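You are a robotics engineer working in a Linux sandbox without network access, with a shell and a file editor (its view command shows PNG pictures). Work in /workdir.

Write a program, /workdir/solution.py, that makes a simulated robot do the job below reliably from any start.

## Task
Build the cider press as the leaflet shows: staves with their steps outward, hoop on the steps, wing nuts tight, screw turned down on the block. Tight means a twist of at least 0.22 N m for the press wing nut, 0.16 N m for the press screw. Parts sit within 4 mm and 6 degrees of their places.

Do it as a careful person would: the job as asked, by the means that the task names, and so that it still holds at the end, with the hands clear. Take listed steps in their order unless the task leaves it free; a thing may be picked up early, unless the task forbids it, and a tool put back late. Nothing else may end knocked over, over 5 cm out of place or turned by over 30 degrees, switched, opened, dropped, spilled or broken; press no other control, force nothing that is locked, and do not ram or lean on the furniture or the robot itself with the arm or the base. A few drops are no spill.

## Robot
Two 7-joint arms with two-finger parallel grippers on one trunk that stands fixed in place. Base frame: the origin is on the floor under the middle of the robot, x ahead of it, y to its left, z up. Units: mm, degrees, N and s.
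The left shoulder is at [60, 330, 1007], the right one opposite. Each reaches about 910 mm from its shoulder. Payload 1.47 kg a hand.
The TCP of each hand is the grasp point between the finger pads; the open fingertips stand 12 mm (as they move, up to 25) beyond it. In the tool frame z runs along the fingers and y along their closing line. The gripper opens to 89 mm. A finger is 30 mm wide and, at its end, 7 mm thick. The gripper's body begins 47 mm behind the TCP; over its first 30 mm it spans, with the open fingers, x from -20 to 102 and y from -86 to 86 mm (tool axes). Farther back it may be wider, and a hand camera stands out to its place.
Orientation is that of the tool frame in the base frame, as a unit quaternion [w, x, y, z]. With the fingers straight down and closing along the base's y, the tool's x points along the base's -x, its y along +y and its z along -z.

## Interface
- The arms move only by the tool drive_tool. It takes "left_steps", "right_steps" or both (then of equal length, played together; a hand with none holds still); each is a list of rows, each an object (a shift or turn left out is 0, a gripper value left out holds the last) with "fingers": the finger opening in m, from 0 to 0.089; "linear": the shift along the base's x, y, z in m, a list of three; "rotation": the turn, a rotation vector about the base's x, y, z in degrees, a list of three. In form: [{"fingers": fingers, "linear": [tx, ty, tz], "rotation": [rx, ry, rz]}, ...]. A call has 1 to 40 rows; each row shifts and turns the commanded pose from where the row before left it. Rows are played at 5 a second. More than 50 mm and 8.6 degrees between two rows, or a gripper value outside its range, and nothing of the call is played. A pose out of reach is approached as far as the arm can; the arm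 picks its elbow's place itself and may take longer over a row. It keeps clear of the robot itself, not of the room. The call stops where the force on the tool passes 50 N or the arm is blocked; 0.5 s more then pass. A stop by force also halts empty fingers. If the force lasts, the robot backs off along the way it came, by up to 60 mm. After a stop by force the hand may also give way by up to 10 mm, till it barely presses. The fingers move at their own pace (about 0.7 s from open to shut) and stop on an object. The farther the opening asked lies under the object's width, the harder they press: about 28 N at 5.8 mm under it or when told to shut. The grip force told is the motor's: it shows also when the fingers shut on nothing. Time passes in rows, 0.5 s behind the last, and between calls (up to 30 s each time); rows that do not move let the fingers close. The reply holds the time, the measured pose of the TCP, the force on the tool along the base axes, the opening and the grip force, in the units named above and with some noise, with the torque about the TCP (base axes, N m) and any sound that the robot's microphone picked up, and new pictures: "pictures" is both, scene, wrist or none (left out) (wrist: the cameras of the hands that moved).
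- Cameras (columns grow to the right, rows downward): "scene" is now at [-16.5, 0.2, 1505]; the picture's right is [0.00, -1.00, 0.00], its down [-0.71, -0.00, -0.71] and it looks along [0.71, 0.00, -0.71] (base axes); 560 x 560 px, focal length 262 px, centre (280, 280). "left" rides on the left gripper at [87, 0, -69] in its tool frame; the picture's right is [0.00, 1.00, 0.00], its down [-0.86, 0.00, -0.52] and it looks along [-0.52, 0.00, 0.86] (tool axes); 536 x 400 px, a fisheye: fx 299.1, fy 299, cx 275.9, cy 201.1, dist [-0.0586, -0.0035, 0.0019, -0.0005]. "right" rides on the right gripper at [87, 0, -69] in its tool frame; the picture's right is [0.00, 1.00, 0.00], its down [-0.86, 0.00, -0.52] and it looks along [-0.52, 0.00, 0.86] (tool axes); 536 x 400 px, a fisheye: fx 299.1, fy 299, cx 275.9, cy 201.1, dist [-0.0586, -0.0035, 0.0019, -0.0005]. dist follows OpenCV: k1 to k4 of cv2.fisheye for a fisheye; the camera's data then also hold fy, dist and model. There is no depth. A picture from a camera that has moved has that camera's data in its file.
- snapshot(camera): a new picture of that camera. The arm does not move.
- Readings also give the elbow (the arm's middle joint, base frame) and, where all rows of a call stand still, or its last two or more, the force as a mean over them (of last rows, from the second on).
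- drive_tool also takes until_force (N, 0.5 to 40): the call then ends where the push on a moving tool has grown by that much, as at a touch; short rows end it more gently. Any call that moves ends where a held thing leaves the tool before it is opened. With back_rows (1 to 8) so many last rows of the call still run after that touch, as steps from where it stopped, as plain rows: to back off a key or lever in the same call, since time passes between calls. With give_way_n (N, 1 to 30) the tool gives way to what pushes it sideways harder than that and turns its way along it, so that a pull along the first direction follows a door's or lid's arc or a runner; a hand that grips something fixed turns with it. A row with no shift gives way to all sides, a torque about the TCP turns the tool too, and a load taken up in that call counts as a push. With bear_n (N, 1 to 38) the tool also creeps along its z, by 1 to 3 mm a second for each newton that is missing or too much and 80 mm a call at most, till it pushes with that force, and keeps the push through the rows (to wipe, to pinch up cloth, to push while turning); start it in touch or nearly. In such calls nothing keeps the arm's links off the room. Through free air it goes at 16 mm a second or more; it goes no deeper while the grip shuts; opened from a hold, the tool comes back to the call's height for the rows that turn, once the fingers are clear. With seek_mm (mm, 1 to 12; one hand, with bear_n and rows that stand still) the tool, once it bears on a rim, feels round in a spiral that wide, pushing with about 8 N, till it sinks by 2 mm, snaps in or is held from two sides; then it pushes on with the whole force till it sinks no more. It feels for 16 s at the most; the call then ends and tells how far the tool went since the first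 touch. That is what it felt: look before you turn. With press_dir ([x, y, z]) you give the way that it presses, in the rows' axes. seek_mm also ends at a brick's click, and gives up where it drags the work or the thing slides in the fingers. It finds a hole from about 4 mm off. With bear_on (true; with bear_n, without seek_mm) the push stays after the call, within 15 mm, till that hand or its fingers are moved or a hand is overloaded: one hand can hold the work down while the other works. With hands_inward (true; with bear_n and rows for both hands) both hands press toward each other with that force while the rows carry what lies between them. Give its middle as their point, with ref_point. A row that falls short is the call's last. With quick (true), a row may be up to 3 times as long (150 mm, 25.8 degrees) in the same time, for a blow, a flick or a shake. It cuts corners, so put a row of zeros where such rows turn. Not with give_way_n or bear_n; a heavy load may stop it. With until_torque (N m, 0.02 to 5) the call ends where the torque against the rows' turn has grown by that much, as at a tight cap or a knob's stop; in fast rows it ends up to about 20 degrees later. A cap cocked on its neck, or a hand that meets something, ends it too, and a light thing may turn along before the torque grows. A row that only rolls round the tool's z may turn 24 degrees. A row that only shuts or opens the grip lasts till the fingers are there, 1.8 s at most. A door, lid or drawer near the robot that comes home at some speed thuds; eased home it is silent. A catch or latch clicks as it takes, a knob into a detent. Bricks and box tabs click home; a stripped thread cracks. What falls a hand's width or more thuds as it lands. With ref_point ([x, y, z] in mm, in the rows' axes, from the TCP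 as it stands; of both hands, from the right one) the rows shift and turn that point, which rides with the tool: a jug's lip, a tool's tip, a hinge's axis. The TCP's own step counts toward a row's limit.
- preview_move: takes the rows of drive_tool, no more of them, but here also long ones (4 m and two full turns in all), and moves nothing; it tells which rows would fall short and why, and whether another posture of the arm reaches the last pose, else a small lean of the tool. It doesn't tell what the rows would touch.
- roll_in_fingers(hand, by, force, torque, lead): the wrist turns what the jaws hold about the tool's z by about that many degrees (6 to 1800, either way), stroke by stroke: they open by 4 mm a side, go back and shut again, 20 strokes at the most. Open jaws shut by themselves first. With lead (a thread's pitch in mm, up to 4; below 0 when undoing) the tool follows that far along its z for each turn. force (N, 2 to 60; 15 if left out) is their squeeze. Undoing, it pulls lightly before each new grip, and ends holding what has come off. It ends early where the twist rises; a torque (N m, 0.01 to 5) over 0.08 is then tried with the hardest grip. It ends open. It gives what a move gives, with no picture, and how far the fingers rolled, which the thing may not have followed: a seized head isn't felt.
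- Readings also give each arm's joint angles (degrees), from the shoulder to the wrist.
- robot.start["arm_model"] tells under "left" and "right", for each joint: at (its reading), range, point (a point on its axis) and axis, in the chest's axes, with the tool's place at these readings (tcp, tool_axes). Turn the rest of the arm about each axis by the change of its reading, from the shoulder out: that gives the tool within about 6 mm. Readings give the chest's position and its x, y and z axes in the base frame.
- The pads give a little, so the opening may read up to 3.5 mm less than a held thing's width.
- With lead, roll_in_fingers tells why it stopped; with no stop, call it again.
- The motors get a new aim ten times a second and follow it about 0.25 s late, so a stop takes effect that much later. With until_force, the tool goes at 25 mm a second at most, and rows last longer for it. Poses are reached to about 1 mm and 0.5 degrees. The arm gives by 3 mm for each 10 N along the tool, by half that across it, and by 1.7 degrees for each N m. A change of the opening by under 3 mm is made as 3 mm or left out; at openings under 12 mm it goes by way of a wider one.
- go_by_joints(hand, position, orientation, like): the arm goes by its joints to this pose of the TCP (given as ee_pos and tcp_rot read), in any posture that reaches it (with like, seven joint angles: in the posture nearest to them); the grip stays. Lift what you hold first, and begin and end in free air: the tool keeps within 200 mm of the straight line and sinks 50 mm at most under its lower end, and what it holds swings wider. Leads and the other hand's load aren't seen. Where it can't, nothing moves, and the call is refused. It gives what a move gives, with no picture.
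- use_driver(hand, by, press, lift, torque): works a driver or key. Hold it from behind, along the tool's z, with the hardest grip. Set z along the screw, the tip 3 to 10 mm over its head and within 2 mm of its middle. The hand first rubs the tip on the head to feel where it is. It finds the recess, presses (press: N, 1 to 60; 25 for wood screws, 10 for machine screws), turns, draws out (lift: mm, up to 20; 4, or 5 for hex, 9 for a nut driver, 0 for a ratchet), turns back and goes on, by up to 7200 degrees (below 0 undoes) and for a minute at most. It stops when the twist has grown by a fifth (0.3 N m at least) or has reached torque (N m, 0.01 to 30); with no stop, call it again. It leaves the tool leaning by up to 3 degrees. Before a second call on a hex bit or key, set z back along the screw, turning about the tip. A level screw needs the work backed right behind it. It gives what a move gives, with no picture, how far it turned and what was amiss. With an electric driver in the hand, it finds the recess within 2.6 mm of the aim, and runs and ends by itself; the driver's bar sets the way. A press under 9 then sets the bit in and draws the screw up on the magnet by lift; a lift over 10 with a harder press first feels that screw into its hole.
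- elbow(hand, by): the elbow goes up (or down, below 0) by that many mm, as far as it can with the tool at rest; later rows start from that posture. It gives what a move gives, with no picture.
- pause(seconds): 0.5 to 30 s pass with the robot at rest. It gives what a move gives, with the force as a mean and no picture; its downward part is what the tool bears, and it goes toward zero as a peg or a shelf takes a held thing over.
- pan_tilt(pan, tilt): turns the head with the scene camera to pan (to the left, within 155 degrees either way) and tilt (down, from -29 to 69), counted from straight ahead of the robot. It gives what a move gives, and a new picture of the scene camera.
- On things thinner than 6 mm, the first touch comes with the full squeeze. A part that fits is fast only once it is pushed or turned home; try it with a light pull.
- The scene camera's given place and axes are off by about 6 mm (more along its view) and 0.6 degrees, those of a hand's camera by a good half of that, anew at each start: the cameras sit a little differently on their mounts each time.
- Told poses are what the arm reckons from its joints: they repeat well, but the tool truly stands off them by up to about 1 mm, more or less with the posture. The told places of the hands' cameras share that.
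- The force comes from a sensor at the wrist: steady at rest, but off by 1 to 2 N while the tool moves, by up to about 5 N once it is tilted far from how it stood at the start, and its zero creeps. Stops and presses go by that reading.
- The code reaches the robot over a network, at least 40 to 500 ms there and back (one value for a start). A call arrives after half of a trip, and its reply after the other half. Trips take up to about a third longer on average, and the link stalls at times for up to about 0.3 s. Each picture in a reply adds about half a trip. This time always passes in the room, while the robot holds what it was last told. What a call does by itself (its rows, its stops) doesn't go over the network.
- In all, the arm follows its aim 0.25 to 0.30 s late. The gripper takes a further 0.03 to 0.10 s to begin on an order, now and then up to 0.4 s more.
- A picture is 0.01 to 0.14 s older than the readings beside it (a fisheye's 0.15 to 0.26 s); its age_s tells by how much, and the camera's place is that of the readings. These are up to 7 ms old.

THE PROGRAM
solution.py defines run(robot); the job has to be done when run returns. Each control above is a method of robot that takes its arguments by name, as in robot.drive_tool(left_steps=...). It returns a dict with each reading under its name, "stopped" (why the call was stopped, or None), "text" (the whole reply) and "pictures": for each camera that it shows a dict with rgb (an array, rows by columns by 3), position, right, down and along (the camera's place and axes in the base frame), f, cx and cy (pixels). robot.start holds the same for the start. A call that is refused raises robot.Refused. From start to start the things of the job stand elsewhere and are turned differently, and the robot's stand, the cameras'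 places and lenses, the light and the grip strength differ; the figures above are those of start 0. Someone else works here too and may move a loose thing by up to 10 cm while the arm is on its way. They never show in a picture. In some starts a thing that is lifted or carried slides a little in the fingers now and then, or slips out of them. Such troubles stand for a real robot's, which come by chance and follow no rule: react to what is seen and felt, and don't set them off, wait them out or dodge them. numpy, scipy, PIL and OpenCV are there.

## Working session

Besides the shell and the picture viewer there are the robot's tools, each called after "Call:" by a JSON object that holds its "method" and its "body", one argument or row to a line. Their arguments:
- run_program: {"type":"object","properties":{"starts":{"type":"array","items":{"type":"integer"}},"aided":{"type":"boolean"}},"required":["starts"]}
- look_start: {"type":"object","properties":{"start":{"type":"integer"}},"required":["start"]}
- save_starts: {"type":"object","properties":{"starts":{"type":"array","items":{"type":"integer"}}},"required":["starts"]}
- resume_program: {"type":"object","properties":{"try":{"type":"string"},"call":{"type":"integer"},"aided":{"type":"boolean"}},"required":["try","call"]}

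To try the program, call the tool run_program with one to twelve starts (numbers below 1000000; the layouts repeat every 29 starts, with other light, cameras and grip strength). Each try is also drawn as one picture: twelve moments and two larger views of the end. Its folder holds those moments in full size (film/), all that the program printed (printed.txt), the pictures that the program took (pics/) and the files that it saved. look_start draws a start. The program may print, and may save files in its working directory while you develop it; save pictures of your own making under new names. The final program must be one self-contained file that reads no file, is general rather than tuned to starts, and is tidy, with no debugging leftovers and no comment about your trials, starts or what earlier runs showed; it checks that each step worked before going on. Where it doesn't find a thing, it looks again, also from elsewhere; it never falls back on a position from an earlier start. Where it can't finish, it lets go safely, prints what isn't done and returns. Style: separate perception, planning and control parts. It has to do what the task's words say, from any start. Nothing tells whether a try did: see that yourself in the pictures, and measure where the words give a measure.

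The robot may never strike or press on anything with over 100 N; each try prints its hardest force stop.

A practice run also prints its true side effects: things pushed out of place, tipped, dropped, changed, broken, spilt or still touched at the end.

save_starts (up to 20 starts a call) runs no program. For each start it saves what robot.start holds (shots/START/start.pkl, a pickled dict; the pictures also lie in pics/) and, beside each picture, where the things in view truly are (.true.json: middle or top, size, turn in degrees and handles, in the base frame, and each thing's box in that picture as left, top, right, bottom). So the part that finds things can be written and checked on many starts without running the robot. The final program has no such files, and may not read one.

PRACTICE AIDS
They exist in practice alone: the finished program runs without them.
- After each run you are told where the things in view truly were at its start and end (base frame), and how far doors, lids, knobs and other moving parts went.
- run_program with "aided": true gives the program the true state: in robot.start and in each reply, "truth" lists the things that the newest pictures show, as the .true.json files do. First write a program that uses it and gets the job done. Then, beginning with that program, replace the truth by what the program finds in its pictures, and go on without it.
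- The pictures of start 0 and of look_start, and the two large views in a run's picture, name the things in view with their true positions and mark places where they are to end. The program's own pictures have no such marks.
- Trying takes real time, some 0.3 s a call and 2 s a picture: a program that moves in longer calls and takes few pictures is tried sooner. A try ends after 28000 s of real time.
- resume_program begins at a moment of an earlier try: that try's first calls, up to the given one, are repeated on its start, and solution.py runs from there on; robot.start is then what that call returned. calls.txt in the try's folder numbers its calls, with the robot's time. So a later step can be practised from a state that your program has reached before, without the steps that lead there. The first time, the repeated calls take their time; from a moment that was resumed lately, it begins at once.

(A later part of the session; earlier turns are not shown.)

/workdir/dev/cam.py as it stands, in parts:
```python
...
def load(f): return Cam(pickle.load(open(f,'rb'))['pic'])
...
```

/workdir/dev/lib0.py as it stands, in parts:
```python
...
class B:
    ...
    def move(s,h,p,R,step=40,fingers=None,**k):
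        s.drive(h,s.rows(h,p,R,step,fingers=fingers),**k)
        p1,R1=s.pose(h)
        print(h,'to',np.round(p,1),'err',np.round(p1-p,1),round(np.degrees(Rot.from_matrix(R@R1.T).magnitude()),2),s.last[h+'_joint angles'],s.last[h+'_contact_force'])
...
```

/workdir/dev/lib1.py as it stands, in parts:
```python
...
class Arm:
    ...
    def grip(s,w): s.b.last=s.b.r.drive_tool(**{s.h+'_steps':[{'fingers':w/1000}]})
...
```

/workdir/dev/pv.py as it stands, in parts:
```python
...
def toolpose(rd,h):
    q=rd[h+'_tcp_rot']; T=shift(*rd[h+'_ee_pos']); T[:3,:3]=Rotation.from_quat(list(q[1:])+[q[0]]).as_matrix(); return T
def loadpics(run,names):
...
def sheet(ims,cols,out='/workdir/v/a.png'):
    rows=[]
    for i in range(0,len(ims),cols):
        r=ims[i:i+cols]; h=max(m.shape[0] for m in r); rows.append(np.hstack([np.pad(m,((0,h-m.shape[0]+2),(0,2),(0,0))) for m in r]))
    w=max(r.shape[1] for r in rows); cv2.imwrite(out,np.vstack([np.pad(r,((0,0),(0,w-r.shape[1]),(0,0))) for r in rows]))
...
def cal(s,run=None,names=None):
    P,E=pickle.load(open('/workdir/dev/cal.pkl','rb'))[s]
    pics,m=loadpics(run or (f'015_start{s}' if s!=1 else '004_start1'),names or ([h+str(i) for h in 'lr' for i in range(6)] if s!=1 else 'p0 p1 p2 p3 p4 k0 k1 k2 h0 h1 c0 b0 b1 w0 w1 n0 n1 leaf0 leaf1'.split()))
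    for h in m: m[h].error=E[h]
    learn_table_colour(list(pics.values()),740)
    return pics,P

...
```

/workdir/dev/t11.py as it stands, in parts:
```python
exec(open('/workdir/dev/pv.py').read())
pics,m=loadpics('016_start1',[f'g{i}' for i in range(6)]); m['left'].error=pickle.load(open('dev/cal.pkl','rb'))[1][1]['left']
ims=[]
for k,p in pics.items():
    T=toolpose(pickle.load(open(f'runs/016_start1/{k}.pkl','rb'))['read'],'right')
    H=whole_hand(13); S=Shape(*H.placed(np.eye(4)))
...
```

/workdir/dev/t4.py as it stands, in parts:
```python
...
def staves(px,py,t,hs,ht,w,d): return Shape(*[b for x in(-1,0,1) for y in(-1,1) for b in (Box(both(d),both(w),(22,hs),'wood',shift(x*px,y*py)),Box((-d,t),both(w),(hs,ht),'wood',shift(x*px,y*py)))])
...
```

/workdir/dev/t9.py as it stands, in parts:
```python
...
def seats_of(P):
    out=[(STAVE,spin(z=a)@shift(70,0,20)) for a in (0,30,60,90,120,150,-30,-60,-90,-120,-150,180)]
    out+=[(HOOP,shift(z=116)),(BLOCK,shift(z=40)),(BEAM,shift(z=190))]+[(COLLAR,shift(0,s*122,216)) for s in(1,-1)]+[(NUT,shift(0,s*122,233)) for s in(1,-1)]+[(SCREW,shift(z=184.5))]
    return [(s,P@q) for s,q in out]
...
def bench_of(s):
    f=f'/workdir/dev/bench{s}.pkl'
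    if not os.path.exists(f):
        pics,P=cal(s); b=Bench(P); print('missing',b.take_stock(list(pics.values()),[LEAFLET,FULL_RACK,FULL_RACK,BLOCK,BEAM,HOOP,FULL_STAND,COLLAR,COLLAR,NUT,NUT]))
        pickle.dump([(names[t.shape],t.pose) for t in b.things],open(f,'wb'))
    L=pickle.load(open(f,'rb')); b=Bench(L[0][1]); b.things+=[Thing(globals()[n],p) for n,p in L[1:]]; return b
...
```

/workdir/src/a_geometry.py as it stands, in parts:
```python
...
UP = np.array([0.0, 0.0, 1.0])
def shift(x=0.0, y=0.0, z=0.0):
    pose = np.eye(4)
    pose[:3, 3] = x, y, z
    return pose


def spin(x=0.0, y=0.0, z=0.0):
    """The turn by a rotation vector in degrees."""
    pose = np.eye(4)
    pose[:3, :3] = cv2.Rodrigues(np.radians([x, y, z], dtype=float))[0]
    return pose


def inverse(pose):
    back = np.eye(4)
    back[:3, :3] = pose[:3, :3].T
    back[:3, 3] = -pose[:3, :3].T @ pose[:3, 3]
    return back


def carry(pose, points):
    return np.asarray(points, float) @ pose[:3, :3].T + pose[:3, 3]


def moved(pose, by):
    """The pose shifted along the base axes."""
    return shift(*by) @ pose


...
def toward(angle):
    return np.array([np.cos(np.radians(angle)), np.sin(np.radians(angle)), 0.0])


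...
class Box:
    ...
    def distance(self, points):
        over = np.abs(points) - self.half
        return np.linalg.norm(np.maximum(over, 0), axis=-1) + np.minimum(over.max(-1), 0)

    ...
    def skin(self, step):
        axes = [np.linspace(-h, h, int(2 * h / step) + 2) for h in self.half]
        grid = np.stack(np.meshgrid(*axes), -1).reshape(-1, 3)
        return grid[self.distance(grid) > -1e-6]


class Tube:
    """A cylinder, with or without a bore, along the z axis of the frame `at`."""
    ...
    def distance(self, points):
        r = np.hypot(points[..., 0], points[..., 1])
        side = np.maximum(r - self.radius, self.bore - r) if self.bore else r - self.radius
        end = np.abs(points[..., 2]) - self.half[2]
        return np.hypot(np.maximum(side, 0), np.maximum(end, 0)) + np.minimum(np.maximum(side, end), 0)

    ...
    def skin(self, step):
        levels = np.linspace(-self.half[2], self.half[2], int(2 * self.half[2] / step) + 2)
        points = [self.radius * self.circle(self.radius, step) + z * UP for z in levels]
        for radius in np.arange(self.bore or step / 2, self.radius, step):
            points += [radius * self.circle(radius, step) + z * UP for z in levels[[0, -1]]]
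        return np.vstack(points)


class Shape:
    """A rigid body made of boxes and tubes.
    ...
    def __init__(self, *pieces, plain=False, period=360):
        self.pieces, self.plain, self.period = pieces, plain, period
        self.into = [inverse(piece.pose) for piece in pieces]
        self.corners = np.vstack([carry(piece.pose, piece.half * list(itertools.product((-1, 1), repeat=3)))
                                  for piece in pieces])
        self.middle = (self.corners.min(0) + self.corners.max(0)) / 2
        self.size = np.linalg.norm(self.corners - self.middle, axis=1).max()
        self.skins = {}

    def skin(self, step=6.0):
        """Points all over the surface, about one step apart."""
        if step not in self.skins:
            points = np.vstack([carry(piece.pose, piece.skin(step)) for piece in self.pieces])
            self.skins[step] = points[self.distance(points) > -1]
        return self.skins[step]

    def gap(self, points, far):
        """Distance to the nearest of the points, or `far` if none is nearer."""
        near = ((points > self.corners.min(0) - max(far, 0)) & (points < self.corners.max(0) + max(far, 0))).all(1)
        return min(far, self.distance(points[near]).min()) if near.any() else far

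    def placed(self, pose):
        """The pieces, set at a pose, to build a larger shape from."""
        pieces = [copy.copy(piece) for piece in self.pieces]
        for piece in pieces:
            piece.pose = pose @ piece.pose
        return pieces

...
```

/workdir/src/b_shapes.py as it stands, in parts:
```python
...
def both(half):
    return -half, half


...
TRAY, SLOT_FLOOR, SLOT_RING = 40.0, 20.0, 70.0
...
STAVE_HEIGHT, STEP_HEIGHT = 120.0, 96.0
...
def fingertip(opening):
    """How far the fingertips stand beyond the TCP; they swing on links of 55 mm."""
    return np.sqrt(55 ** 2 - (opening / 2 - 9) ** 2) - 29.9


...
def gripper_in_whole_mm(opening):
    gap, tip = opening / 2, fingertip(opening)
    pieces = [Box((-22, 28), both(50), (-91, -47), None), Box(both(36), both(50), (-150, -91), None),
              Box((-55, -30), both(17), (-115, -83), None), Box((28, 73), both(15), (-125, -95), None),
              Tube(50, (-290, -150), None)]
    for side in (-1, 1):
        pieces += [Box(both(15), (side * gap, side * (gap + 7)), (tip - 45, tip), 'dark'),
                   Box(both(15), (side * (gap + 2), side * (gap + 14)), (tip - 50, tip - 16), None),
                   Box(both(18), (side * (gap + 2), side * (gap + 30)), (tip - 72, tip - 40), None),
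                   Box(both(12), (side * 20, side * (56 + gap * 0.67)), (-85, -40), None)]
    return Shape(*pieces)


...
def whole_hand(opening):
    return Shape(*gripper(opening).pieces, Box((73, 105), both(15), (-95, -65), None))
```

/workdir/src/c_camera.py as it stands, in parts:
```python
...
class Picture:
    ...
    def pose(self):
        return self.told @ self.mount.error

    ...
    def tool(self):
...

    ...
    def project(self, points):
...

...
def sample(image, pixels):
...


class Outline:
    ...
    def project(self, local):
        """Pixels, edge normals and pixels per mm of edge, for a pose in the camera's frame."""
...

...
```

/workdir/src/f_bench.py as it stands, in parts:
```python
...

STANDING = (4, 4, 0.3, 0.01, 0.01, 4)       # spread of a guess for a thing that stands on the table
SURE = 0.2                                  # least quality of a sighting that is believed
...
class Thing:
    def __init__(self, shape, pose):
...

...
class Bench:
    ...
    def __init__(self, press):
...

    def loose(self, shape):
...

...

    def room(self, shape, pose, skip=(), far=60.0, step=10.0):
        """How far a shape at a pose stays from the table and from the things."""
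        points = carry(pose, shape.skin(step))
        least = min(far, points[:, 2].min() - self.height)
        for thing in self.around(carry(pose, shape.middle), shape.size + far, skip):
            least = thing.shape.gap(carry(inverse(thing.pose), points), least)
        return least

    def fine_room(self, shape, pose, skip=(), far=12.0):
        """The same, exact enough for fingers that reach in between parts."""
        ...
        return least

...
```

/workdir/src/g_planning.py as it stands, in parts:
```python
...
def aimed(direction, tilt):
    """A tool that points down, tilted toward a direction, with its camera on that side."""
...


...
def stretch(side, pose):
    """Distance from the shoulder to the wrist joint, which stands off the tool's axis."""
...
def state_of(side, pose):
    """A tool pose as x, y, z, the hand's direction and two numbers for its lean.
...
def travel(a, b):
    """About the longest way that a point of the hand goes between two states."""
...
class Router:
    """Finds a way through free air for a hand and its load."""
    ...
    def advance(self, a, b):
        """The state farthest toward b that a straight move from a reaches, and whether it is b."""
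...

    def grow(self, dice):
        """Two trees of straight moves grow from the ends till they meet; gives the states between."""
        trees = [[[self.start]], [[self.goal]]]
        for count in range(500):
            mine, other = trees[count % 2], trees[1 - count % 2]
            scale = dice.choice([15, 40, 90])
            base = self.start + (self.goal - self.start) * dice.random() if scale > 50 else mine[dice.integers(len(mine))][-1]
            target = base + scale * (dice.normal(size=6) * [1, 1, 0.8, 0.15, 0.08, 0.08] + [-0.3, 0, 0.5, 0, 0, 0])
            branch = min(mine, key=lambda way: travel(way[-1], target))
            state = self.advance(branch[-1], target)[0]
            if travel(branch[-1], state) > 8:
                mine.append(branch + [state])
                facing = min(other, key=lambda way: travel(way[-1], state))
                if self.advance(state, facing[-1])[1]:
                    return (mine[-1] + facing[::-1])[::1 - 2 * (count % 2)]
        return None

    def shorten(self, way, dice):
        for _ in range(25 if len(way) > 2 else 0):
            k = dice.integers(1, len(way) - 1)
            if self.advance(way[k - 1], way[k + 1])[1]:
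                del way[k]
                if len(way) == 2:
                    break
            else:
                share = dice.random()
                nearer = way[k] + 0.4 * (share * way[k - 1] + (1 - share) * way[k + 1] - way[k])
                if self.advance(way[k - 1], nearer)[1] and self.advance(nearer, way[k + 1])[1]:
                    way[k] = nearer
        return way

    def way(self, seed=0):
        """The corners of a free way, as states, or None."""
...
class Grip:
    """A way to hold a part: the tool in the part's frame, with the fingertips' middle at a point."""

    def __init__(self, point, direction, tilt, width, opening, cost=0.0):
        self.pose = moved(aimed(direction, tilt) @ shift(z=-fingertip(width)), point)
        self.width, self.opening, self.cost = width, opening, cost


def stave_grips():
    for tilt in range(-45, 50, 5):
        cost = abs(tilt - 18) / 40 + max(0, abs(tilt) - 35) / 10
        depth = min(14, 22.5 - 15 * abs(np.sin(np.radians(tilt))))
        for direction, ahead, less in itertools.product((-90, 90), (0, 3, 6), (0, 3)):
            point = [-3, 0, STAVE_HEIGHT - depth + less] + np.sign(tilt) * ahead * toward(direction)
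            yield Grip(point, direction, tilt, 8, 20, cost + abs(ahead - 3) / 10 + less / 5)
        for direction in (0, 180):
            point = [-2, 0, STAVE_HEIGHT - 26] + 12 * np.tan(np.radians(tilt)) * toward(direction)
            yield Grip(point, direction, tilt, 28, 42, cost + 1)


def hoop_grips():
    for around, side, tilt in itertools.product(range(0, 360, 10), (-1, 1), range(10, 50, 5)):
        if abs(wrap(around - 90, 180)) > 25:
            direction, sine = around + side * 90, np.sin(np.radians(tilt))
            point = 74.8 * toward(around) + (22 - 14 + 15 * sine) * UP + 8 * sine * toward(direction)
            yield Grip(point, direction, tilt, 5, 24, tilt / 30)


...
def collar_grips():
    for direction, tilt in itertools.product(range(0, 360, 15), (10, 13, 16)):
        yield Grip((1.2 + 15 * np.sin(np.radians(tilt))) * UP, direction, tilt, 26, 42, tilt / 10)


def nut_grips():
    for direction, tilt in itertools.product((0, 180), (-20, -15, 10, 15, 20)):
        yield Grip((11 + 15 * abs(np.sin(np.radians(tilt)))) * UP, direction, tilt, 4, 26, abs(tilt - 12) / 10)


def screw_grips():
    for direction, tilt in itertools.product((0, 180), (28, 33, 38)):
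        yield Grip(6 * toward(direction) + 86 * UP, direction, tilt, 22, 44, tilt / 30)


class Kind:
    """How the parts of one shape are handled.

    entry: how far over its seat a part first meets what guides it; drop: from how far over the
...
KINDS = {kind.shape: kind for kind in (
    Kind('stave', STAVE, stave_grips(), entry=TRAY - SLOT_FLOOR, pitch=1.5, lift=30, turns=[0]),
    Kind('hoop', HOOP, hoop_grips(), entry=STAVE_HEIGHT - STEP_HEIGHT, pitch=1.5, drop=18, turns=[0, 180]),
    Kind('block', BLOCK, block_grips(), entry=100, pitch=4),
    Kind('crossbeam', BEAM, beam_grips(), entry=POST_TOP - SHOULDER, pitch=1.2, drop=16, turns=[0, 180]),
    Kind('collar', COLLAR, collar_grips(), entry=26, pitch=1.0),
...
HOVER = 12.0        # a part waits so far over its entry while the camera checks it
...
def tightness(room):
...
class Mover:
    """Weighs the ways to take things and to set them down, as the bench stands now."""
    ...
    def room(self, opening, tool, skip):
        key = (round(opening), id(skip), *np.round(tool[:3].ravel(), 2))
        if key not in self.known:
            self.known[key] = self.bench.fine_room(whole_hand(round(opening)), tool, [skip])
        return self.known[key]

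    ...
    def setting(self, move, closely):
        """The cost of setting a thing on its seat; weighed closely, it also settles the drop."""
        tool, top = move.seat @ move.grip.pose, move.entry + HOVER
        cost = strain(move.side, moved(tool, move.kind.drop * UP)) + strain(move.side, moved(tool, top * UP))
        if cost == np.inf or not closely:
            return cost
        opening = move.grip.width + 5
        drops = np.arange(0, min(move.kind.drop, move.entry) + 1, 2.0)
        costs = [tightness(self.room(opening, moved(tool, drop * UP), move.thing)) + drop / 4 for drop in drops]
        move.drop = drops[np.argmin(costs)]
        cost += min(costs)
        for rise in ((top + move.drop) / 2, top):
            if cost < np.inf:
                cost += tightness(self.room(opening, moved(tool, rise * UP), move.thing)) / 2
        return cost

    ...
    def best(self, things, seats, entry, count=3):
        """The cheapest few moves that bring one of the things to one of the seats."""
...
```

View /workdir/v/a.png

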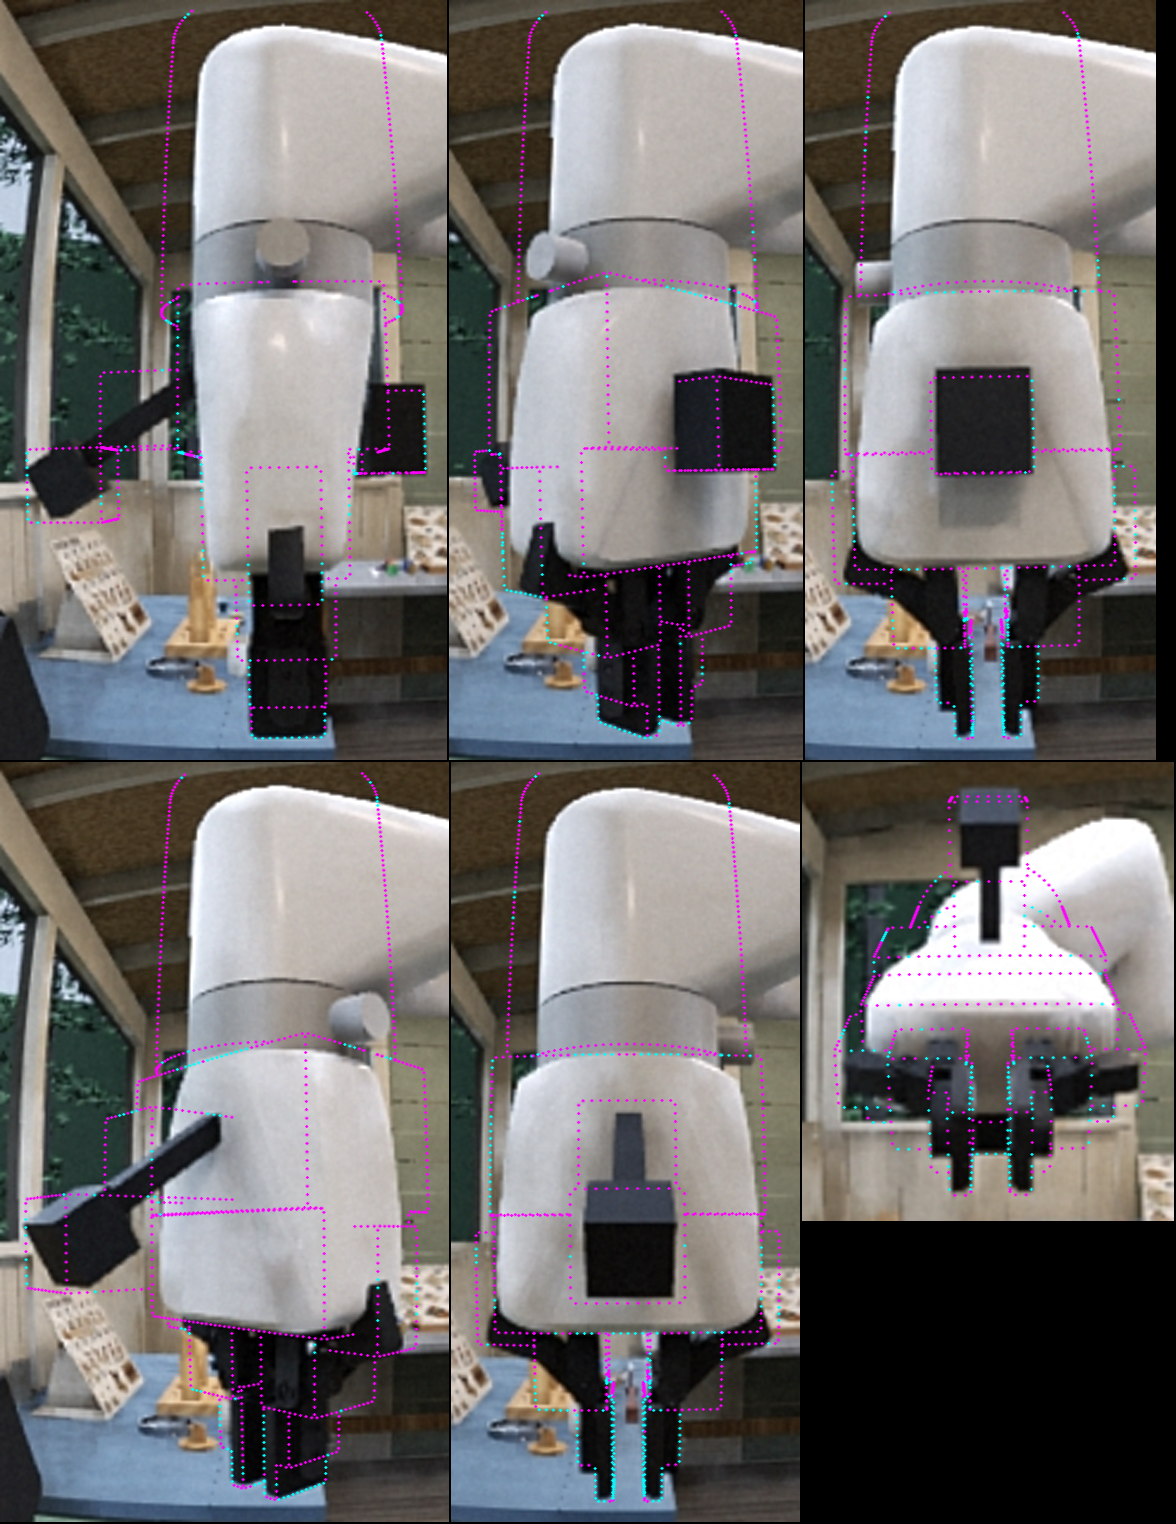

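```bash
cd /workdir && cat > dev/t12.py <<'E'
exec(open('/workdir/dev/pv.py').read())
pics,m=loadpics('016_start1',[f'g{i}' for i in range(5)]); m['left'].error=pickle.load(open('dev/cal.pkl','rb'))[1][1]['left']
ims=[]
for k in ('g0','g1','g3','g4'):
    p=pics[k]; T=toolpose(pickle.load(open(f'runs/016_start1/{k}.pkl','rb'))['read'],'right'); e=carry(inverse(T),p.pose[:3,3]); u=np.array([-e[1],e[0],0]); u/=np.linalg.norm(u); print(k,u,e)
    S=3; U,Zs=np.meshgrid(np.arange(-75,75,1/S),np.arange(-200,30,1/S)); px=p.project(carry(T,U[...,None]*u+Zs[...,None]*UP)); im=np.ascontiguousarray(((sample(p.raw.astype(np.float32),px)/255)**.7*255)[...,::-1].astype(np.uint8))
    for a in range(-70,71,10): cv2.line(im,((a+75)*S,0),((a+75)*S,690),(0,0,255) if a%50==0 else (255,160,0),1)
    for z in range(-200,30,20): cv2.line(im,(0,(z+200)*S),(450,(z+200)*S),(255,160,0),1); cv2.putText(im,str(z),(0,(z+200)*S+12),0,.4,(0,255,255))
    ims.append(im)
sheet(ims,4)
E
python3 dev/t12.py
```

```text
g0 [ 1. -0.  0.] [  -1.09 -291.33  -81.36]
g1 [ 0.7  -0.71  0.  ] [-206.77 -205.28  -81.95]
g3 [0.71 0.71 0.  ] [ 205.85 -206.11  -81.98]
g4 [0. 1. 0.] [291.67  -0.19 -81.3 ]
```

View /workdir/v/a.png

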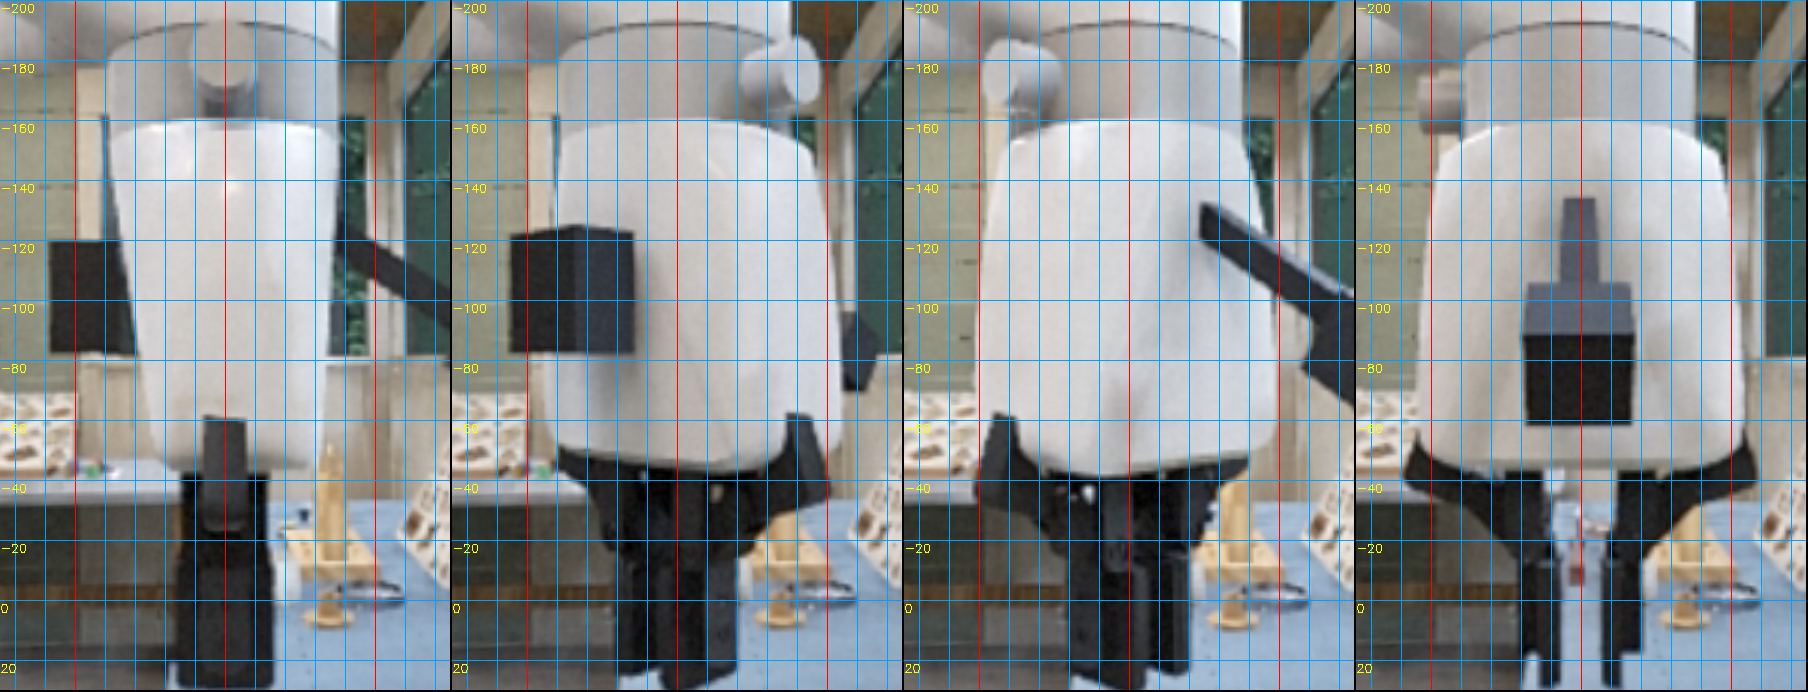

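```bash
cd /workdir && python3 - <<'E'
s=open('src/b_shapes.py').read()
i=s.index("    pieces = [Box((-22, 28), both(50)"); j=s.index("    return Shape(*pieces)\n")
s=s[:i]+'''    pieces = [Box((-22, 28), both(44), (-95, -47), None), Box((-33, 36), both(15), (-155, -85), None),
              Box((-55, -26), both(17.5), (-118, -83), None), Box((28, 73), both(6), (-130, -90), None),
              Tube(55, (-280, -155), None)]
    for side in (-1, 1):
        pieces += [Tube(27, (-85, -47), None, at=shift(2, side * 24)), Tube(35, (-155, -85), None, at=shift(1, side * 14)),
                   Box(both(15), (side * gap, side * (gap + 7)), (tip - 45, tip), 'dark'),
                   Box(both(15), (side * (gap + 2), side * (gap + 13)), (tip - 50, tip - 12), None),
                   Box(both(16), (side * (gap + 2), side * (gap + 30)), (tip - 72, tip - 40), None),
                   Box(both(9), (side * 20, side * (56 + gap * 0.67)), (-75, -34), None)]
'''+s[j:]
open('src/b_shapes.py','w').write(s)
s=open('src/g_planning.py').read()
s=s.replace('''    def __init__(self, point, direction, tilt, width, opening, cost=0.0):
        self.pose = moved(aimed(direction, tilt) @ shift(z=-fingertip(width)), point)''','''    def __init__(self, point, direction, tilt, width, opening, cost=0.0, bank=0.0):
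        self.pose = shift(*point) @ spin(*bank * toward(direction)) @ aimed(direction, tilt) @ shift(z=-fingertip(width))''')
i=s.index("def stave_grips"); j=s.index("def hoop_grips")
s=s[:i]+'''def stave_grips():
    """By the faces or the edges of the tongue; the shallow grips are for gaps between other staves."""
    for tilt in (-40, -35, -30, -25, -20, -15, -10, 0, 10, 13, 15, 17, 20, 25, 30, 35, 40, 45):
        cost = abs(tilt - 18) / 40 + max(0, abs(tilt) - 35) / 10
        sine, cosine, lead = abs(np.sin(np.radians(tilt))), np.cos(np.radians(tilt)), np.sign(tilt)
        for direction, less in itertools.product((-90, 90), (0, 3)):
            point = [-3, 0, STAVE_HEIGHT - min(14, 22.5 - 15 * sine) + less] + 3 * lead * toward(direction)
            yield Grip(point, direction, tilt, 8, 20, cost + less / 5)
        for direction in (0, 180):
            for depth, more in ((30, 0.7), (13, 1.5)):
                point = [-3, 0, STAVE_HEIGHT - depth + 15 * sine] + (15 * cosine - 2) * lead * toward(direction)
                yield Grip(point, direction, tilt, 28, 42, cost + more)


'''+s[j:]
s=s.replace('''    for direction, tilt in itertools.product(range(0, 360, 15), (10, 13, 16)):
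        yield Grip((1.2 + 15 * np.sin(np.radians(tilt))) * UP, direction, tilt, 26, 42, tilt / 10)''','''    for direction, tilt in itertools.product(range(0, 360, 15), (10, 15, 20, 25)):
        point = 6 * toward(direction) + (1.6 + 15 * np.sin(np.radians(tilt))) * UP
        yield Grip(point, direction, tilt, 26, 42, tilt / 10)''')
s=s.replace('''def screw_grips():
    for direction, tilt in itertools.product((0, 180), (28, 33, 38)):
        yield Grip(6 * toward(direction) + 86 * UP, direction, tilt, 22, 44, tilt / 30)''','''def screw_grips():
    """By the hub, or by one arm of the round bar, on which the hand can also lean sideways."""
    for direction in (0, 180):
        for tilt in (20, 28, 33, 38, 45):
            yield Grip(6 * toward(direction) + 86 * UP, direction, tilt, 22, 44, tilt / 30)
        for tilt, bank in itertools.product((10, 25), (-50, -40, -30, 30, 40, 50)):
            under = carry(spin(*bank * toward(direction)), -9 * UP)
            yield Grip(96 * UP - 27 * toward(direction) + under, direction, tilt, 13, 44, 3 + abs(bank) / 30, bank)''')
s=s.replace("entry=TRAY - SLOT_FLOOR, pitch=1.5, lift=30,","entry=TRAY - SLOT_FLOOR, pitch=1.5, drop=14, lift=30,")
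s=s.replace("drops = np.arange(0, min(move.kind.drop, move.entry) + 1, 2.0)","drops = np.arange(0, min(move.kind.drop, move.entry) + 1, 1.0)")
s=s.replace("""        costs = [tightness(self.room(opening, moved(tool, drop * UP), move.thing)) + drop / 4 for drop in drops]
        move.drop = drops[np.argmin(costs)]
        cost += min(costs)
""","""        least = np.inf
        for drop in drops if self.room(opening, moved(tool, drops[-1] * UP), move.thing) > 0 else ():
            if drop / 5 < least:
                here = tightness(self.room(opening, moved(tool, drop * UP), move.thing)) + drop / 5
                least, move.drop = min((least, move.drop), (here, drop))
        cost += least
""")
open('src/g_planning.py','w').write(s)
s=open('src/f_bench.py').read()
s=s.replace("STANDING = (4, 4, 0.3, 0.01, 0.01, 4) ","STANDING = (4, 4, 0.01, 0.01, 0.01, 4)")
open('src/f_bench.py','w').write(s)
E
rm dev/bench*.pkl; python3 dev/t9.py 0 5
```

```text
missing []
start 0
stave 0 left c6.5 [565. 287.] h2>-180 tilt-35 w28 st601/623 room4.0/12.0 drop 0.0 way (5, 46) 0.7+2.7s
stave 30 right c16.9 [ 574. -260.] h181>30 tilt35 w28 st616/628 room4.2/1.2 drop 14.0 way (4, 47) 2.4+2.7s
stave 60 left c10.8 [567. 235.] h92>-30 tilt15 w8 st475/639 room12.0/2.0 drop 4.0 way (4, 32) 6.7+2.3s
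stave 90 left c2.2 [613. 237.] h92>-0 tilt35 w8 st546/529 room12.0/4.1 drop 0.0 way (3, 25) 7.0+3.8s
stave 120 left c2.2 [658. 239.] h92>30 tilt35 w8 st586/554 room12.0/4.1 drop 0.0 way (3, 21) 13.1+4.3s
stave 150 right c2.2 [ 620. -260.] h91>60 tilt35 w8 st500/539 room12.0/4.1 drop 0.0 way (3, 26) 9.5+0.8s
stave -30 left c22.8 [611. 289.] h-178>-30 tilt30 w28 st626/639 room12.0/1.2 drop 14.0 way (6, 47) 1.7+3.4s
stave -60 right c13.0 [ 573. -208.] h-89>30 tilt17 w8 st490/636 room12.0/1.6 drop 14.0 way (4, 32) 3.2+2.9s
stave -90 left c2.2 [657. 291.] h-88>-0 tilt35 w8 st534/595 room12.0/4.1 drop 0.0 way (3, 29) 5.3+5.1s
stave -120 right c2.2 [ 619. -208.] h-89>-30 tilt35 w8 st557/565 room12.0/4.1 drop 0.0 way (3, 21) 6.5+6.2s
stave -150 left c7.7 [ 665. -207.] h-89>-60 tilt45 w8 st629/503 room12.0/5.7 drop 0.0 way (4, 21) 8.0+2.3s
stave 180 right c3.3 [ 666. -259.] h91>90 tilt17 w8 st544/612 room12.0/2.2 drop 0.0 way (3, 18) 8.0+2.9s
hoop 0 left c7.4 [781. 311.] h-41>-40 tilt40 w5 st483/518 room7.8/2.9 drop 18.0 way None 37.5+7.5s
block 0 right c2.0 [ 861. -224.] h5>-0 tilt35 w36 st597/595 room12.0/12.0 drop 0.0 way (4, 23) 0.3+2.7s
crossbeam 0 left c11.7 [569.  22.] h-96>-90 tilt50 w36 st472/641 room3.4/3.8 drop 9.0 way (4, 18) 3.4+2.4s
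collar 0 left c6.7 [679. 446.] h0>-15 tilt20 w26 st474/597 room2.7/1.8 drop 0.0 way (3, 17) 1.4+0.9s
collar 0 right c6.7 [ 594. -392.] h-105>15 tilt20 w26 st481/602 room2.7/1.8 drop 0.0 way (3, 27) 1.0+1.8s
wing nut 0 left c2.4 [600. 393.] h96>-0 tilt20 w4 st474/599 room10.7/5.3 drop 0.0 way (3, 23) 0.2+1.9s
wing nut 0 right c2.6 [ 723. -255.] h77>15 tilt20 w4 st567/600 room6.4/5.3 drop 0.0 way (3, 18) 0.1+2.9s
screw 0 right c5.5 [ 885. -395.] h81>64 tilt8 w13 st596/593 room12.0/12.0 drop 0.0 way (4, 24) 0.1+1.4s
missing []
start 5
stave 0 right c4.7 [ 553. -239.] h158>0 tilt40 w28 st595/617 room4.0/12.0 drop 0.0 way (4, 43) 0.7+2.2s
stave 30 right c13.0 [ 573. -191.] h158>30 tilt40 w28 st619/612 room12.0/1.2 drop 14.0 way (4, 37) 3.5+4.1s
stave 60 left c11.1 [546. 286.] h98>-30 tilt15 w8 st450/640 room12.0/2.0 drop 4.0 way (7, 45) 7.6+1.7s
stave 90 left c2.2 [554. 235.] h98>0 tilt35 w8 st511/530 room12.0/4.1 drop 0.0 way (3, 27) 8.1+3.6s
stave 120 left c2.2 [599. 241.] h98>30 tilt35 w8 st548/555 room12.0/4.1 drop 0.0 way (3, 22) 14.3+5.6s
stave 150 right c2.2 [ 596. -257.] h68>60 tilt35 w8 st415/540 room12.0/4.1 drop 0.0 way (3, 22) 7.5+0.5s
stave -30 left c17.3 [592. 293.] h-172>-30 tilt35 w28 st628/621 room12.0/1.2 drop 14.0 way (4, 42) 1.7+2.2s
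stave -60 right c13.4 [ 615. -208.] h-112>30 tilt17 w8 st556/638 room12.0/1.6 drop 14.0 way (4, 37) 2.0+3.1s
stave -90 left c2.2 [637. 300.] h-82>0 tilt35 w8 st499/597 room12.0/4.1 drop 0.0 way (4, 32) 3.4+1.7s
stave -120 left c2.2 [645. 248.] h-82>-30 tilt35 w8 st498/543 room12.0/4.1 drop 0.0 way (4, 26) 4.5+3.0s
stave -150 right c8.4 [ 658. -226.] h-22>30 tilt17 w28 st489/574 room4.0/1.4 drop 14.0 way (4, 22) 11.9+3.0s
stave -180 right c3.4 [ 638. -274.] h68>90 tilt20 w8 st481/607 room12.0/2.2 drop 2.0 way (3, 20) 8.1+3.7s
hoop 0 left c7.4 [853. 333.] h-20>-40 tilt40 w5 st555/519 room7.8/2.9 drop 18.0 way None 28.3+7.2s
block 0 right c1.9 [ 775. -221.] h-1>30 tilt30 w36 st532/601 room12.0/12.0 drop 0.0 way (5, 32) 0.2+2.4s
crossbeam 0 left c12.0 [562.  21.] h-93>-90 tilt52 w36 st458/639 room3.3/3.9 drop 14.0 way (4, 20) 2.8+2.4s
collar 0 left c6.7 [681. 438.] h90>-15 tilt20 w26 st546/598 room2.7/1.8 drop 0.0 way (3, 25) 1.3+1.7s
collar 0 right c6.7 [ 562. -345.] h-60>15 tilt20 w26 st388/604 room2.7/1.8 drop 0.0 way (3, 23) 1.2+1.7s
wing nut 0 left c2.4 [654. 373.] h81>0 tilt20 w4 st505/600 room10.7/5.3 drop 0.0 way (3, 21) 0.1+2.3s
wing nut 0 NONE 0.3s
screw 0 right c2.4 [ 748. -420.] h-83>30 tilt33 w22 st599/606 room12.0/12.0 drop 0.0 way (3, 30) 0.2+2.3s
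```

```bash
cd /workdir && python3 - <<'E'
s=open('src/a_geometry.py').read()
s=s.replace('''        """Points all over the surface, about one step apart."""
        if step not in self.skins:
            points = np.vstack([carry(piece.pose, piece.skin(step)) for piece in self.pieces])''','''        """Points all over the surface, about one step apart, and up to twice that on large pieces."""
        if step not in self.skins:
            points = np.vstack([carry(piece.pose, piece.skin(step * np.clip(np.median(piece.half) / 15, 1, 2)))
                                for piece in self.pieces])''')
s=s.replace('''        near = ((points > self.corners.min(0) - max(far, 0)) & (points < self.corners.max(0) + max(far, 0))).all(1)
        return min(far, self.distance(points[near]).min()) if near.any() else far
''','''        points = points[(np.abs(points - self.middle) < self.extent + max(far, 0)).all(1)]
        if len(points):
            apart = np.maximum(points.min(0) - self.highs, self.lows - points.max(0)).max(1)
            for k in np.argsort(apart):
                if apart[k] < max(far, 0):
                    far = min(far, self.pieces[k].distance(carry(self.into[k], points)).min())
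        return far
''')
i=s.index("        self.corners = np.vstack"); j=s.index("        self.skins = {}")
s=s[:i]+'''        corners = np.array([carry(piece.pose, piece.half * list(itertools.product((-1, 1), repeat=3))) for piece in pieces])
        self.lows, self.highs = corners.min(1), corners.max(1)
        self.middle, self.extent = (self.highs.max(0) + self.lows.min(0)) / 2, (self.highs.max(0) - self.lows.min(0)) / 2
        self.size = np.linalg.norm(corners - self.middle, axis=-1).max()
'''+s[j:]
open('src/a_geometry.py','w').write(s)
s=open('src/f_bench.py').read()
s=s.replace("far=60.0, step=10.0","far=50.0, step=7.0")
open('src/f_bench.py','w').write(s)
s=open('src/g_planning.py').read()
s=s.replace("        key = (round(opening), id(skip),","        skip = skip if np.linalg.norm(skip.middle - tool[:3, 3]) < 150 else None\n        key = (round(opening), id(skip),")
open('src/g_planning.py','w').write(s)
E
cat > dev/t10.py <<'E'
__name__='x'; exec(open('/workdir/dev/t9.py').read())
b=bench_of(5); S=seats_of(b.press.pose); st=b.loose(STAVE)
for i in range(12): st[i].pose=S[i][1]; st[i].fitted=True
k=KINDS[HOOP]; M=Mover(b); t=time.time(); g=M.best(b.loose(HOOP),[S[12][1]@spin(z=a) for a in k.turns],k.entry,4); print(time.time()-t,len(M.known))
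for c,m in g:
    a=m.thing.pose@m.grip.pose; z=m.seat@m.grip.pose
    body=Shape(*whole_hand(round(m.grip.width)).pieces,*HOOP.placed(inverse(m.grip.pose)))
    R=Router(b,m.side,body,[m.thing],moved(a,k.lift*UP),moved(z,(k.entry+HOVER)*UP)); print(c,R.ends,len(body.skin(7.)))
    for d in ((0,0,10),(-20,0,10),(-40,0,10),(-80,0,10),(-150,0,10),(-150,0,50),(-150,0,120),(0,0,120)): print(d,round(R.room(R.goal+np.r_[d,0,0,0]),1),end='; ')
    print()
b.loose(HOOP)[0].pose=S[12][1]; b.loose(BLOCK)[0].pose=S[13][1]
n=[t for t in b.loose(NUT) if t.pose[1,3]<0][0]
for g in KINDS[NUT].grips:
    a=n.pose@g.pose; print(state_of('right',a).round(),round(stretch('right',a)),round(stretch('right',moved(a,45*UP))),b.fine_room(whole_hand(26),a,[n]))
E
python3 dev/t10.py
```

```text
7.517076015472412 1782
7.358756539899062 [(array([817.62, 266.29, 802.12, -20.15, -13.78, -37.55]), np.float64(24.993261042628546), np.float64(551.6358867402208)), (array([688.86, -40.71, 929.12, -39.95, -25.68, -30.67]), np.float64(11.4999999751645), np.float64(518.8709913058296))] 2290
(0, 0, 10) 11.5; (-20, 0, 10) 15.6; (-40, 0, 10) 22.0; (-80, 0, 10) 22.0; (-150, 0, 10) 22.1; (-150, 0, 50) 50.0; (-150, 0, 120) 50.0; (0, 0, 120) 34.4; 
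7.358782063820726 [(array([789.16, 293.12, 802.12, -50.15, -30.71, -25.63]), np.float64(24.99326107719969), np.float64(563.136309314887)), (array([671.18,  -5.82, 929.12, -69.95, -37.58, -13.72]), np.float64(11.499999963692929), np.float64(524.4493876202098))] 2289
(0, 0, 10) 11.5; (-20, 0, 10) 15.6; (-40, 0, 10) 22.0; (-80, 0, 10) 22.0; (-150, 0, 10) 22.1; (-150, 0, 50) 50.0; (-150, 0, 120) 50.0; (0, 0, 120) 34.4; 
7.35887408805911 [(array([783.39, 361.09, 802.12,  59.85,  34.59, -20.09]), np.float64(24.99326094037565), np.float64(579.1877507848146)), (array([688.77,  60.08, 929.12,  40.05,  25.74, -30.62]), np.float64(11.49999997516447), np.float64(562.871501126422))] 2291
(0, 0, 10) 11.5; (-20, 0, 10) 15.6; (-40, 0, 10) 22.0; (-80, 0, 10) 22.0; (-150, 0, 10) 22.1; (-150, 0, 50) 50.0; (-150, 0, 120) 50.0; (0, 0, 120) 34.4; 
7.606418789123876 [(array([800.87, 279.32, 801.9 , -40.15, -12.9 , -15.29]), np.float64(24.993261069721143), np.float64(602.989763199881)), (array([677.52, -22.78, 928.9 , -59.95, -17.31, -10.02]), np.float64(11.49999996875151), np.float64(582.0063579058126))] 2293
(0, 0, 10) 11.5; (-20, 0, 10) 15.6; (-40, 0, 10) 22.0; (-80, 0, 10) 22.0; (-150, 0, 10) 22.1; (-150, 0, 50) 50.0; (-150, 0, 120) 50.0; (0, 0, 120) 34.4; 
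[ 743. -325.  780.   54.  -16.   12.] 663 666 10.716736453787348
[ 742. -327.  779.   54.  -12.    9.] 647 650 10.70882548048803
[ 735. -335.  778.   54.    8.   -6.] 576 578 -1.9822870197422437
[ 734. -337.  779.   54.   12.   -9.] 564 565 -5.133600834062303
[ 733. -339.  780.   54.   16.  -12.] 553 554 -5.467141071855548
[ 733. -339.  780. -126.   16.  -12.] 553 554 -5.446203189509383
[ 734. -337.  779. -126.   12.   -9.] 564 565 -5.368028396632296
[ 740. -329.  778. -126.   -8.    6.] 631 635 10.703131413293704
[ 742. -327.  779. -126.  -12.    9.] 647 650 10.70882548048803
[ 743. -325.  780. -126.  -16.   12.] 663 666 10.716736453787348
```

```bash
cd /workdir && python3 - <<'E'
s=open('src/g_planning.py').read()
i=s.index("    def grow(self, dice)"); j=s.index("    def shorten")
s=s[:i]+'''    def extend(self, tree, target):
        """Adds a straight move toward a target to the nearest branch; gives the branch and whether it got there."""
        branch = min(tree, key=lambda way: travel(way[-1], target))
        state, there = self.advance(branch[-1], target)
        if there or travel(branch[-1], state) > 8:
            branch = branch + [state]
            tree.append(branch)
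        return branch, there

    def grow(self, dice):
        """Two trees of straight moves grow from the ends, upward and toward the robot first, till they meet."""
        trees = [[[self.start]], [[self.goal]]]
        for count in range(700):
            mine, other = trees[count % 2], trees[1 - count % 2]
            scale = dice.choice([15, 40, 100])
            base = mine[dice.integers(len(mine))][-1]
            if dice.random() < 0.3:
                base = base + (other[0][0] - base) * dice.random()
            target = base + scale * (dice.normal(size=6) * [0.8, 0.8, 0.5, 0.1, 0.05, 0.05] + [-0.5, 0, 0.7, 0, 0, 0])
            known = len(mine)
            branch = self.extend(mine, target)[0]
            if len(mine) > known:
                facing, met = self.extend(other, branch[-1])
                if met:
                    return (branch + facing[-2::-1])[::1 - 2 * (count % 2)]
        return None

'''+s[j:]
s=s.replace("for _ in range(25 if len(way) > 2 else 0):","for _ in range(6 * (len(way) - 2)):")
s=s.replace("(-20, -15, 10, 15, 20)):\n        yield Grip((11","(-20, -15, -8, 0, 8, 15, 20, 28)):\n        yield Grip((11")
open('src/g_planning.py','w').write(s)
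E
python3 dev/t9.py 3 8
```

```text
missing []
start 3
stave 0 left c8.1 [577. 296.] h-1>-180 tilt-35 w28 st613/624 room4.0/12.0 drop 0.0 way (6, 52) 0.5+3.6s
stave 30 NONE 0.4s
stave 60 left c11.0 [623. 295.] h89>-30 tilt15 w8 st510/639 room12.0/2.0 drop 4.0 way (5, 41) 0.7+1.3s
stave 90 left c2.2 [622. 243.] h89>-0 tilt35 w8 st543/529 room12.0/4.1 drop 0.0 way (3, 25) 0.8+0.6s
stave 120 left c2.2 [668. 242.] h89>30 tilt35 w8 st585/554 room12.0/4.1 drop 0.0 way (3, 22) 1.3+0.6s
stave 150 right c2.2 [ 595. -263.] h85>60 tilt35 w8 st460/539 room12.0/4.1 drop 0.0 way (4, 25) 1.2+0.5s
stave -30 NONE 0.3s
stave -60 right c13.3 [ 599. -211.] h-95>30 tilt17 w8 st520/637 room12.0/1.6 drop 14.0 way (3, 31) 0.5+3.0s
stave -90 right c2.2 [ 645. -215.] h-95>-0 tilt35 w8 st591/538 room12.0/4.1 drop 0.0 way (3, 25) 0.8+3.0s
stave -120 right c2.3 [ 640. -267.] h-95>-30 tilt35 w8 st567/565 room11.0/4.1 drop 0.0 way (3, 24) 0.8+1.0s
stave -150 right c8.4 [ 686. -271.] h-5>30 tilt17 w28 st501/574 room4.0/1.4 drop 14.0 way (4, 23) 1.6+0.7s
stave 180 right c3.4 [ 691. -219.] h85>90 tilt20 w8 st559/607 room12.0/2.2 drop 2.0 way (5, 21) 2.1+1.2s
hoop 0 left c7.4 [845. 342.] h-41>-40 tilt40 w5 st547/518 room7.8/2.9 drop 18.0 way None 7.0+3.9s
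block 0 right c1.9 [ 805. -254.] h-3>30 tilt30 w36 st557/601 room12.0/12.0 drop 0.0 way (4, 24) 0.2+2.0s
crossbeam 0 left c12.8 [592.  39.] h-93>-90 tilt50 w36 st479/640 room3.2/3.7 drop 13.0 way (5, 23) 0.8+1.4s
collar 0 left c6.7 [575. 380.] h-15>-15 tilt20 w26 st366/598 room2.7/1.8 drop 0.0 way (4, 20) 1.1+0.3s
collar 0 right c6.7 [ 565. -355.] h-60>15 tilt20 w26 st389/603 room2.7/1.8 drop 0.0 way (3, 22) 0.8+0.7s
wing nut 0 left c2.4 [640. 390.] h110>-0 tilt20 w4 st537/600 room10.7/5.3 drop 0.0 way (4, 28) 0.2+0.8s
wing nut 0 right c2.4 [ 642. -340.] h-83>15 tilt20 w4 st501/601 room10.7/5.3 drop 0.0 way (3, 24) 0.1+1.1s
screw 0 right c2.4 [ 742. -390.] h-64>30 tilt33 w22 st550/606 room12.0/12.0 drop 0.0 way (4, 32) 0.1+1.4s
missing []
start 8
stave 0 left c4.6 [536. 229.] h-178>0 tilt40 w28 st600/607 room4.0/12.0 drop 0.0 way (4, 41) 0.5+1.4s
stave 30 right c15.3 [ 545. -207.] h190>30 tilt35 w28 st599/628 room4.2/1.2 drop 14.0 way (6, 51) 0.7+2.4s
stave 60 left c10.8 [535. 280.] h92>-30 tilt15 w8 st433/639 room12.0/2.0 drop 4.0 way (4, 34) 0.8+1.2s
stave 90 left c2.2 [582. 230.] h92>0 tilt35 w8 st521/529 room12.0/4.1 drop 0.0 way (3, 26) 0.9+0.5s
stave 120 left c2.2 [628. 232.] h92>30 tilt35 w8 st562/554 room12.0/4.1 drop 0.0 way (3, 22) 1.3+1.0s
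stave 150 right c2.2 [ 554. -258.] h100>60 tilt35 w8 st462/539 room12.0/4.1 drop 0.0 way (3, 24) 1.1+0.6s
stave -30 left c15.6 [581. 282.] h-178>-30 tilt35 w28 st620/620 room12.0/1.2 drop 14.0 way (4, 44) 0.5+2.2s
stave -60 right c13.1 [ 590. -199.] h-80>30 tilt17 w8 st496/637 room12.0/1.6 drop 14.0 way (5, 36) 0.4+1.3s
stave -90 left c2.2 [ 635. -191.] h-80>0 tilt35 w8 st595/596 room12.0/4.1 drop 0.0 way (3, 22) 0.8+2.7s
stave -120 left c2.2 [627. 284.] h-88>-30 tilt35 w8 st504/542 room12.0/4.1 drop 0.0 way (4, 26) 0.8+1.1s
stave -150 left c2.4 [ 599. -250.] h-80>-60 tilt35 w8 st603/531 room12.0/4.1 drop 0.0 way (3, 20) 0.2+2.9s
stave -180 right c3.3 [ 645. -242.] h100>90 tilt20 w8 st538/606 room12.0/2.2 drop 2.0 way (5, 23) 2.1+1.5s
hoop 0 left c8.0 [920. 297.] h-37>-40 tilt45 w5 st611/504 room7.8/2.7 drop 18.0 way None 1.4+4.2s
block 0 right c1.9 [ 788. -242.] h14>30 tilt30 w36 st541/600 room12.0/12.0 drop 0.0 way (3, 23) 0.2+2.5s
crossbeam 0 NONE 0.9s
collar 0 left c6.7 [584. 408.] h-60>-15 tilt20 w26 st429/597 room2.7/1.8 drop 0.0 way (4, 21) 1.1+0.3s
collar 0 right c6.7 [ 562. -364.] h-90>15 tilt20 w26 st428/603 room2.7/1.8 drop 0.0 way (3, 26) 0.9+0.8s
wing nut 0 left c2.4 [714. 331.] h97>0 tilt20 w4 st596/599 room10.7/5.3 drop 0.0 way (3, 25) 0.1+2.6s
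wing nut 0 right c2.5 [ 649. -378.] h-80>15 tilt20 w4 st499/601 room9.4/5.3 drop 0.0 way (3, 25) 0.1+1.2s
screw 0 right c2.3 [ 733. -386.] h-59>30 tilt33 w22 st532/605 room12.0/12.0 drop 0.0 way (4, 30) 0.1+1.6s
```

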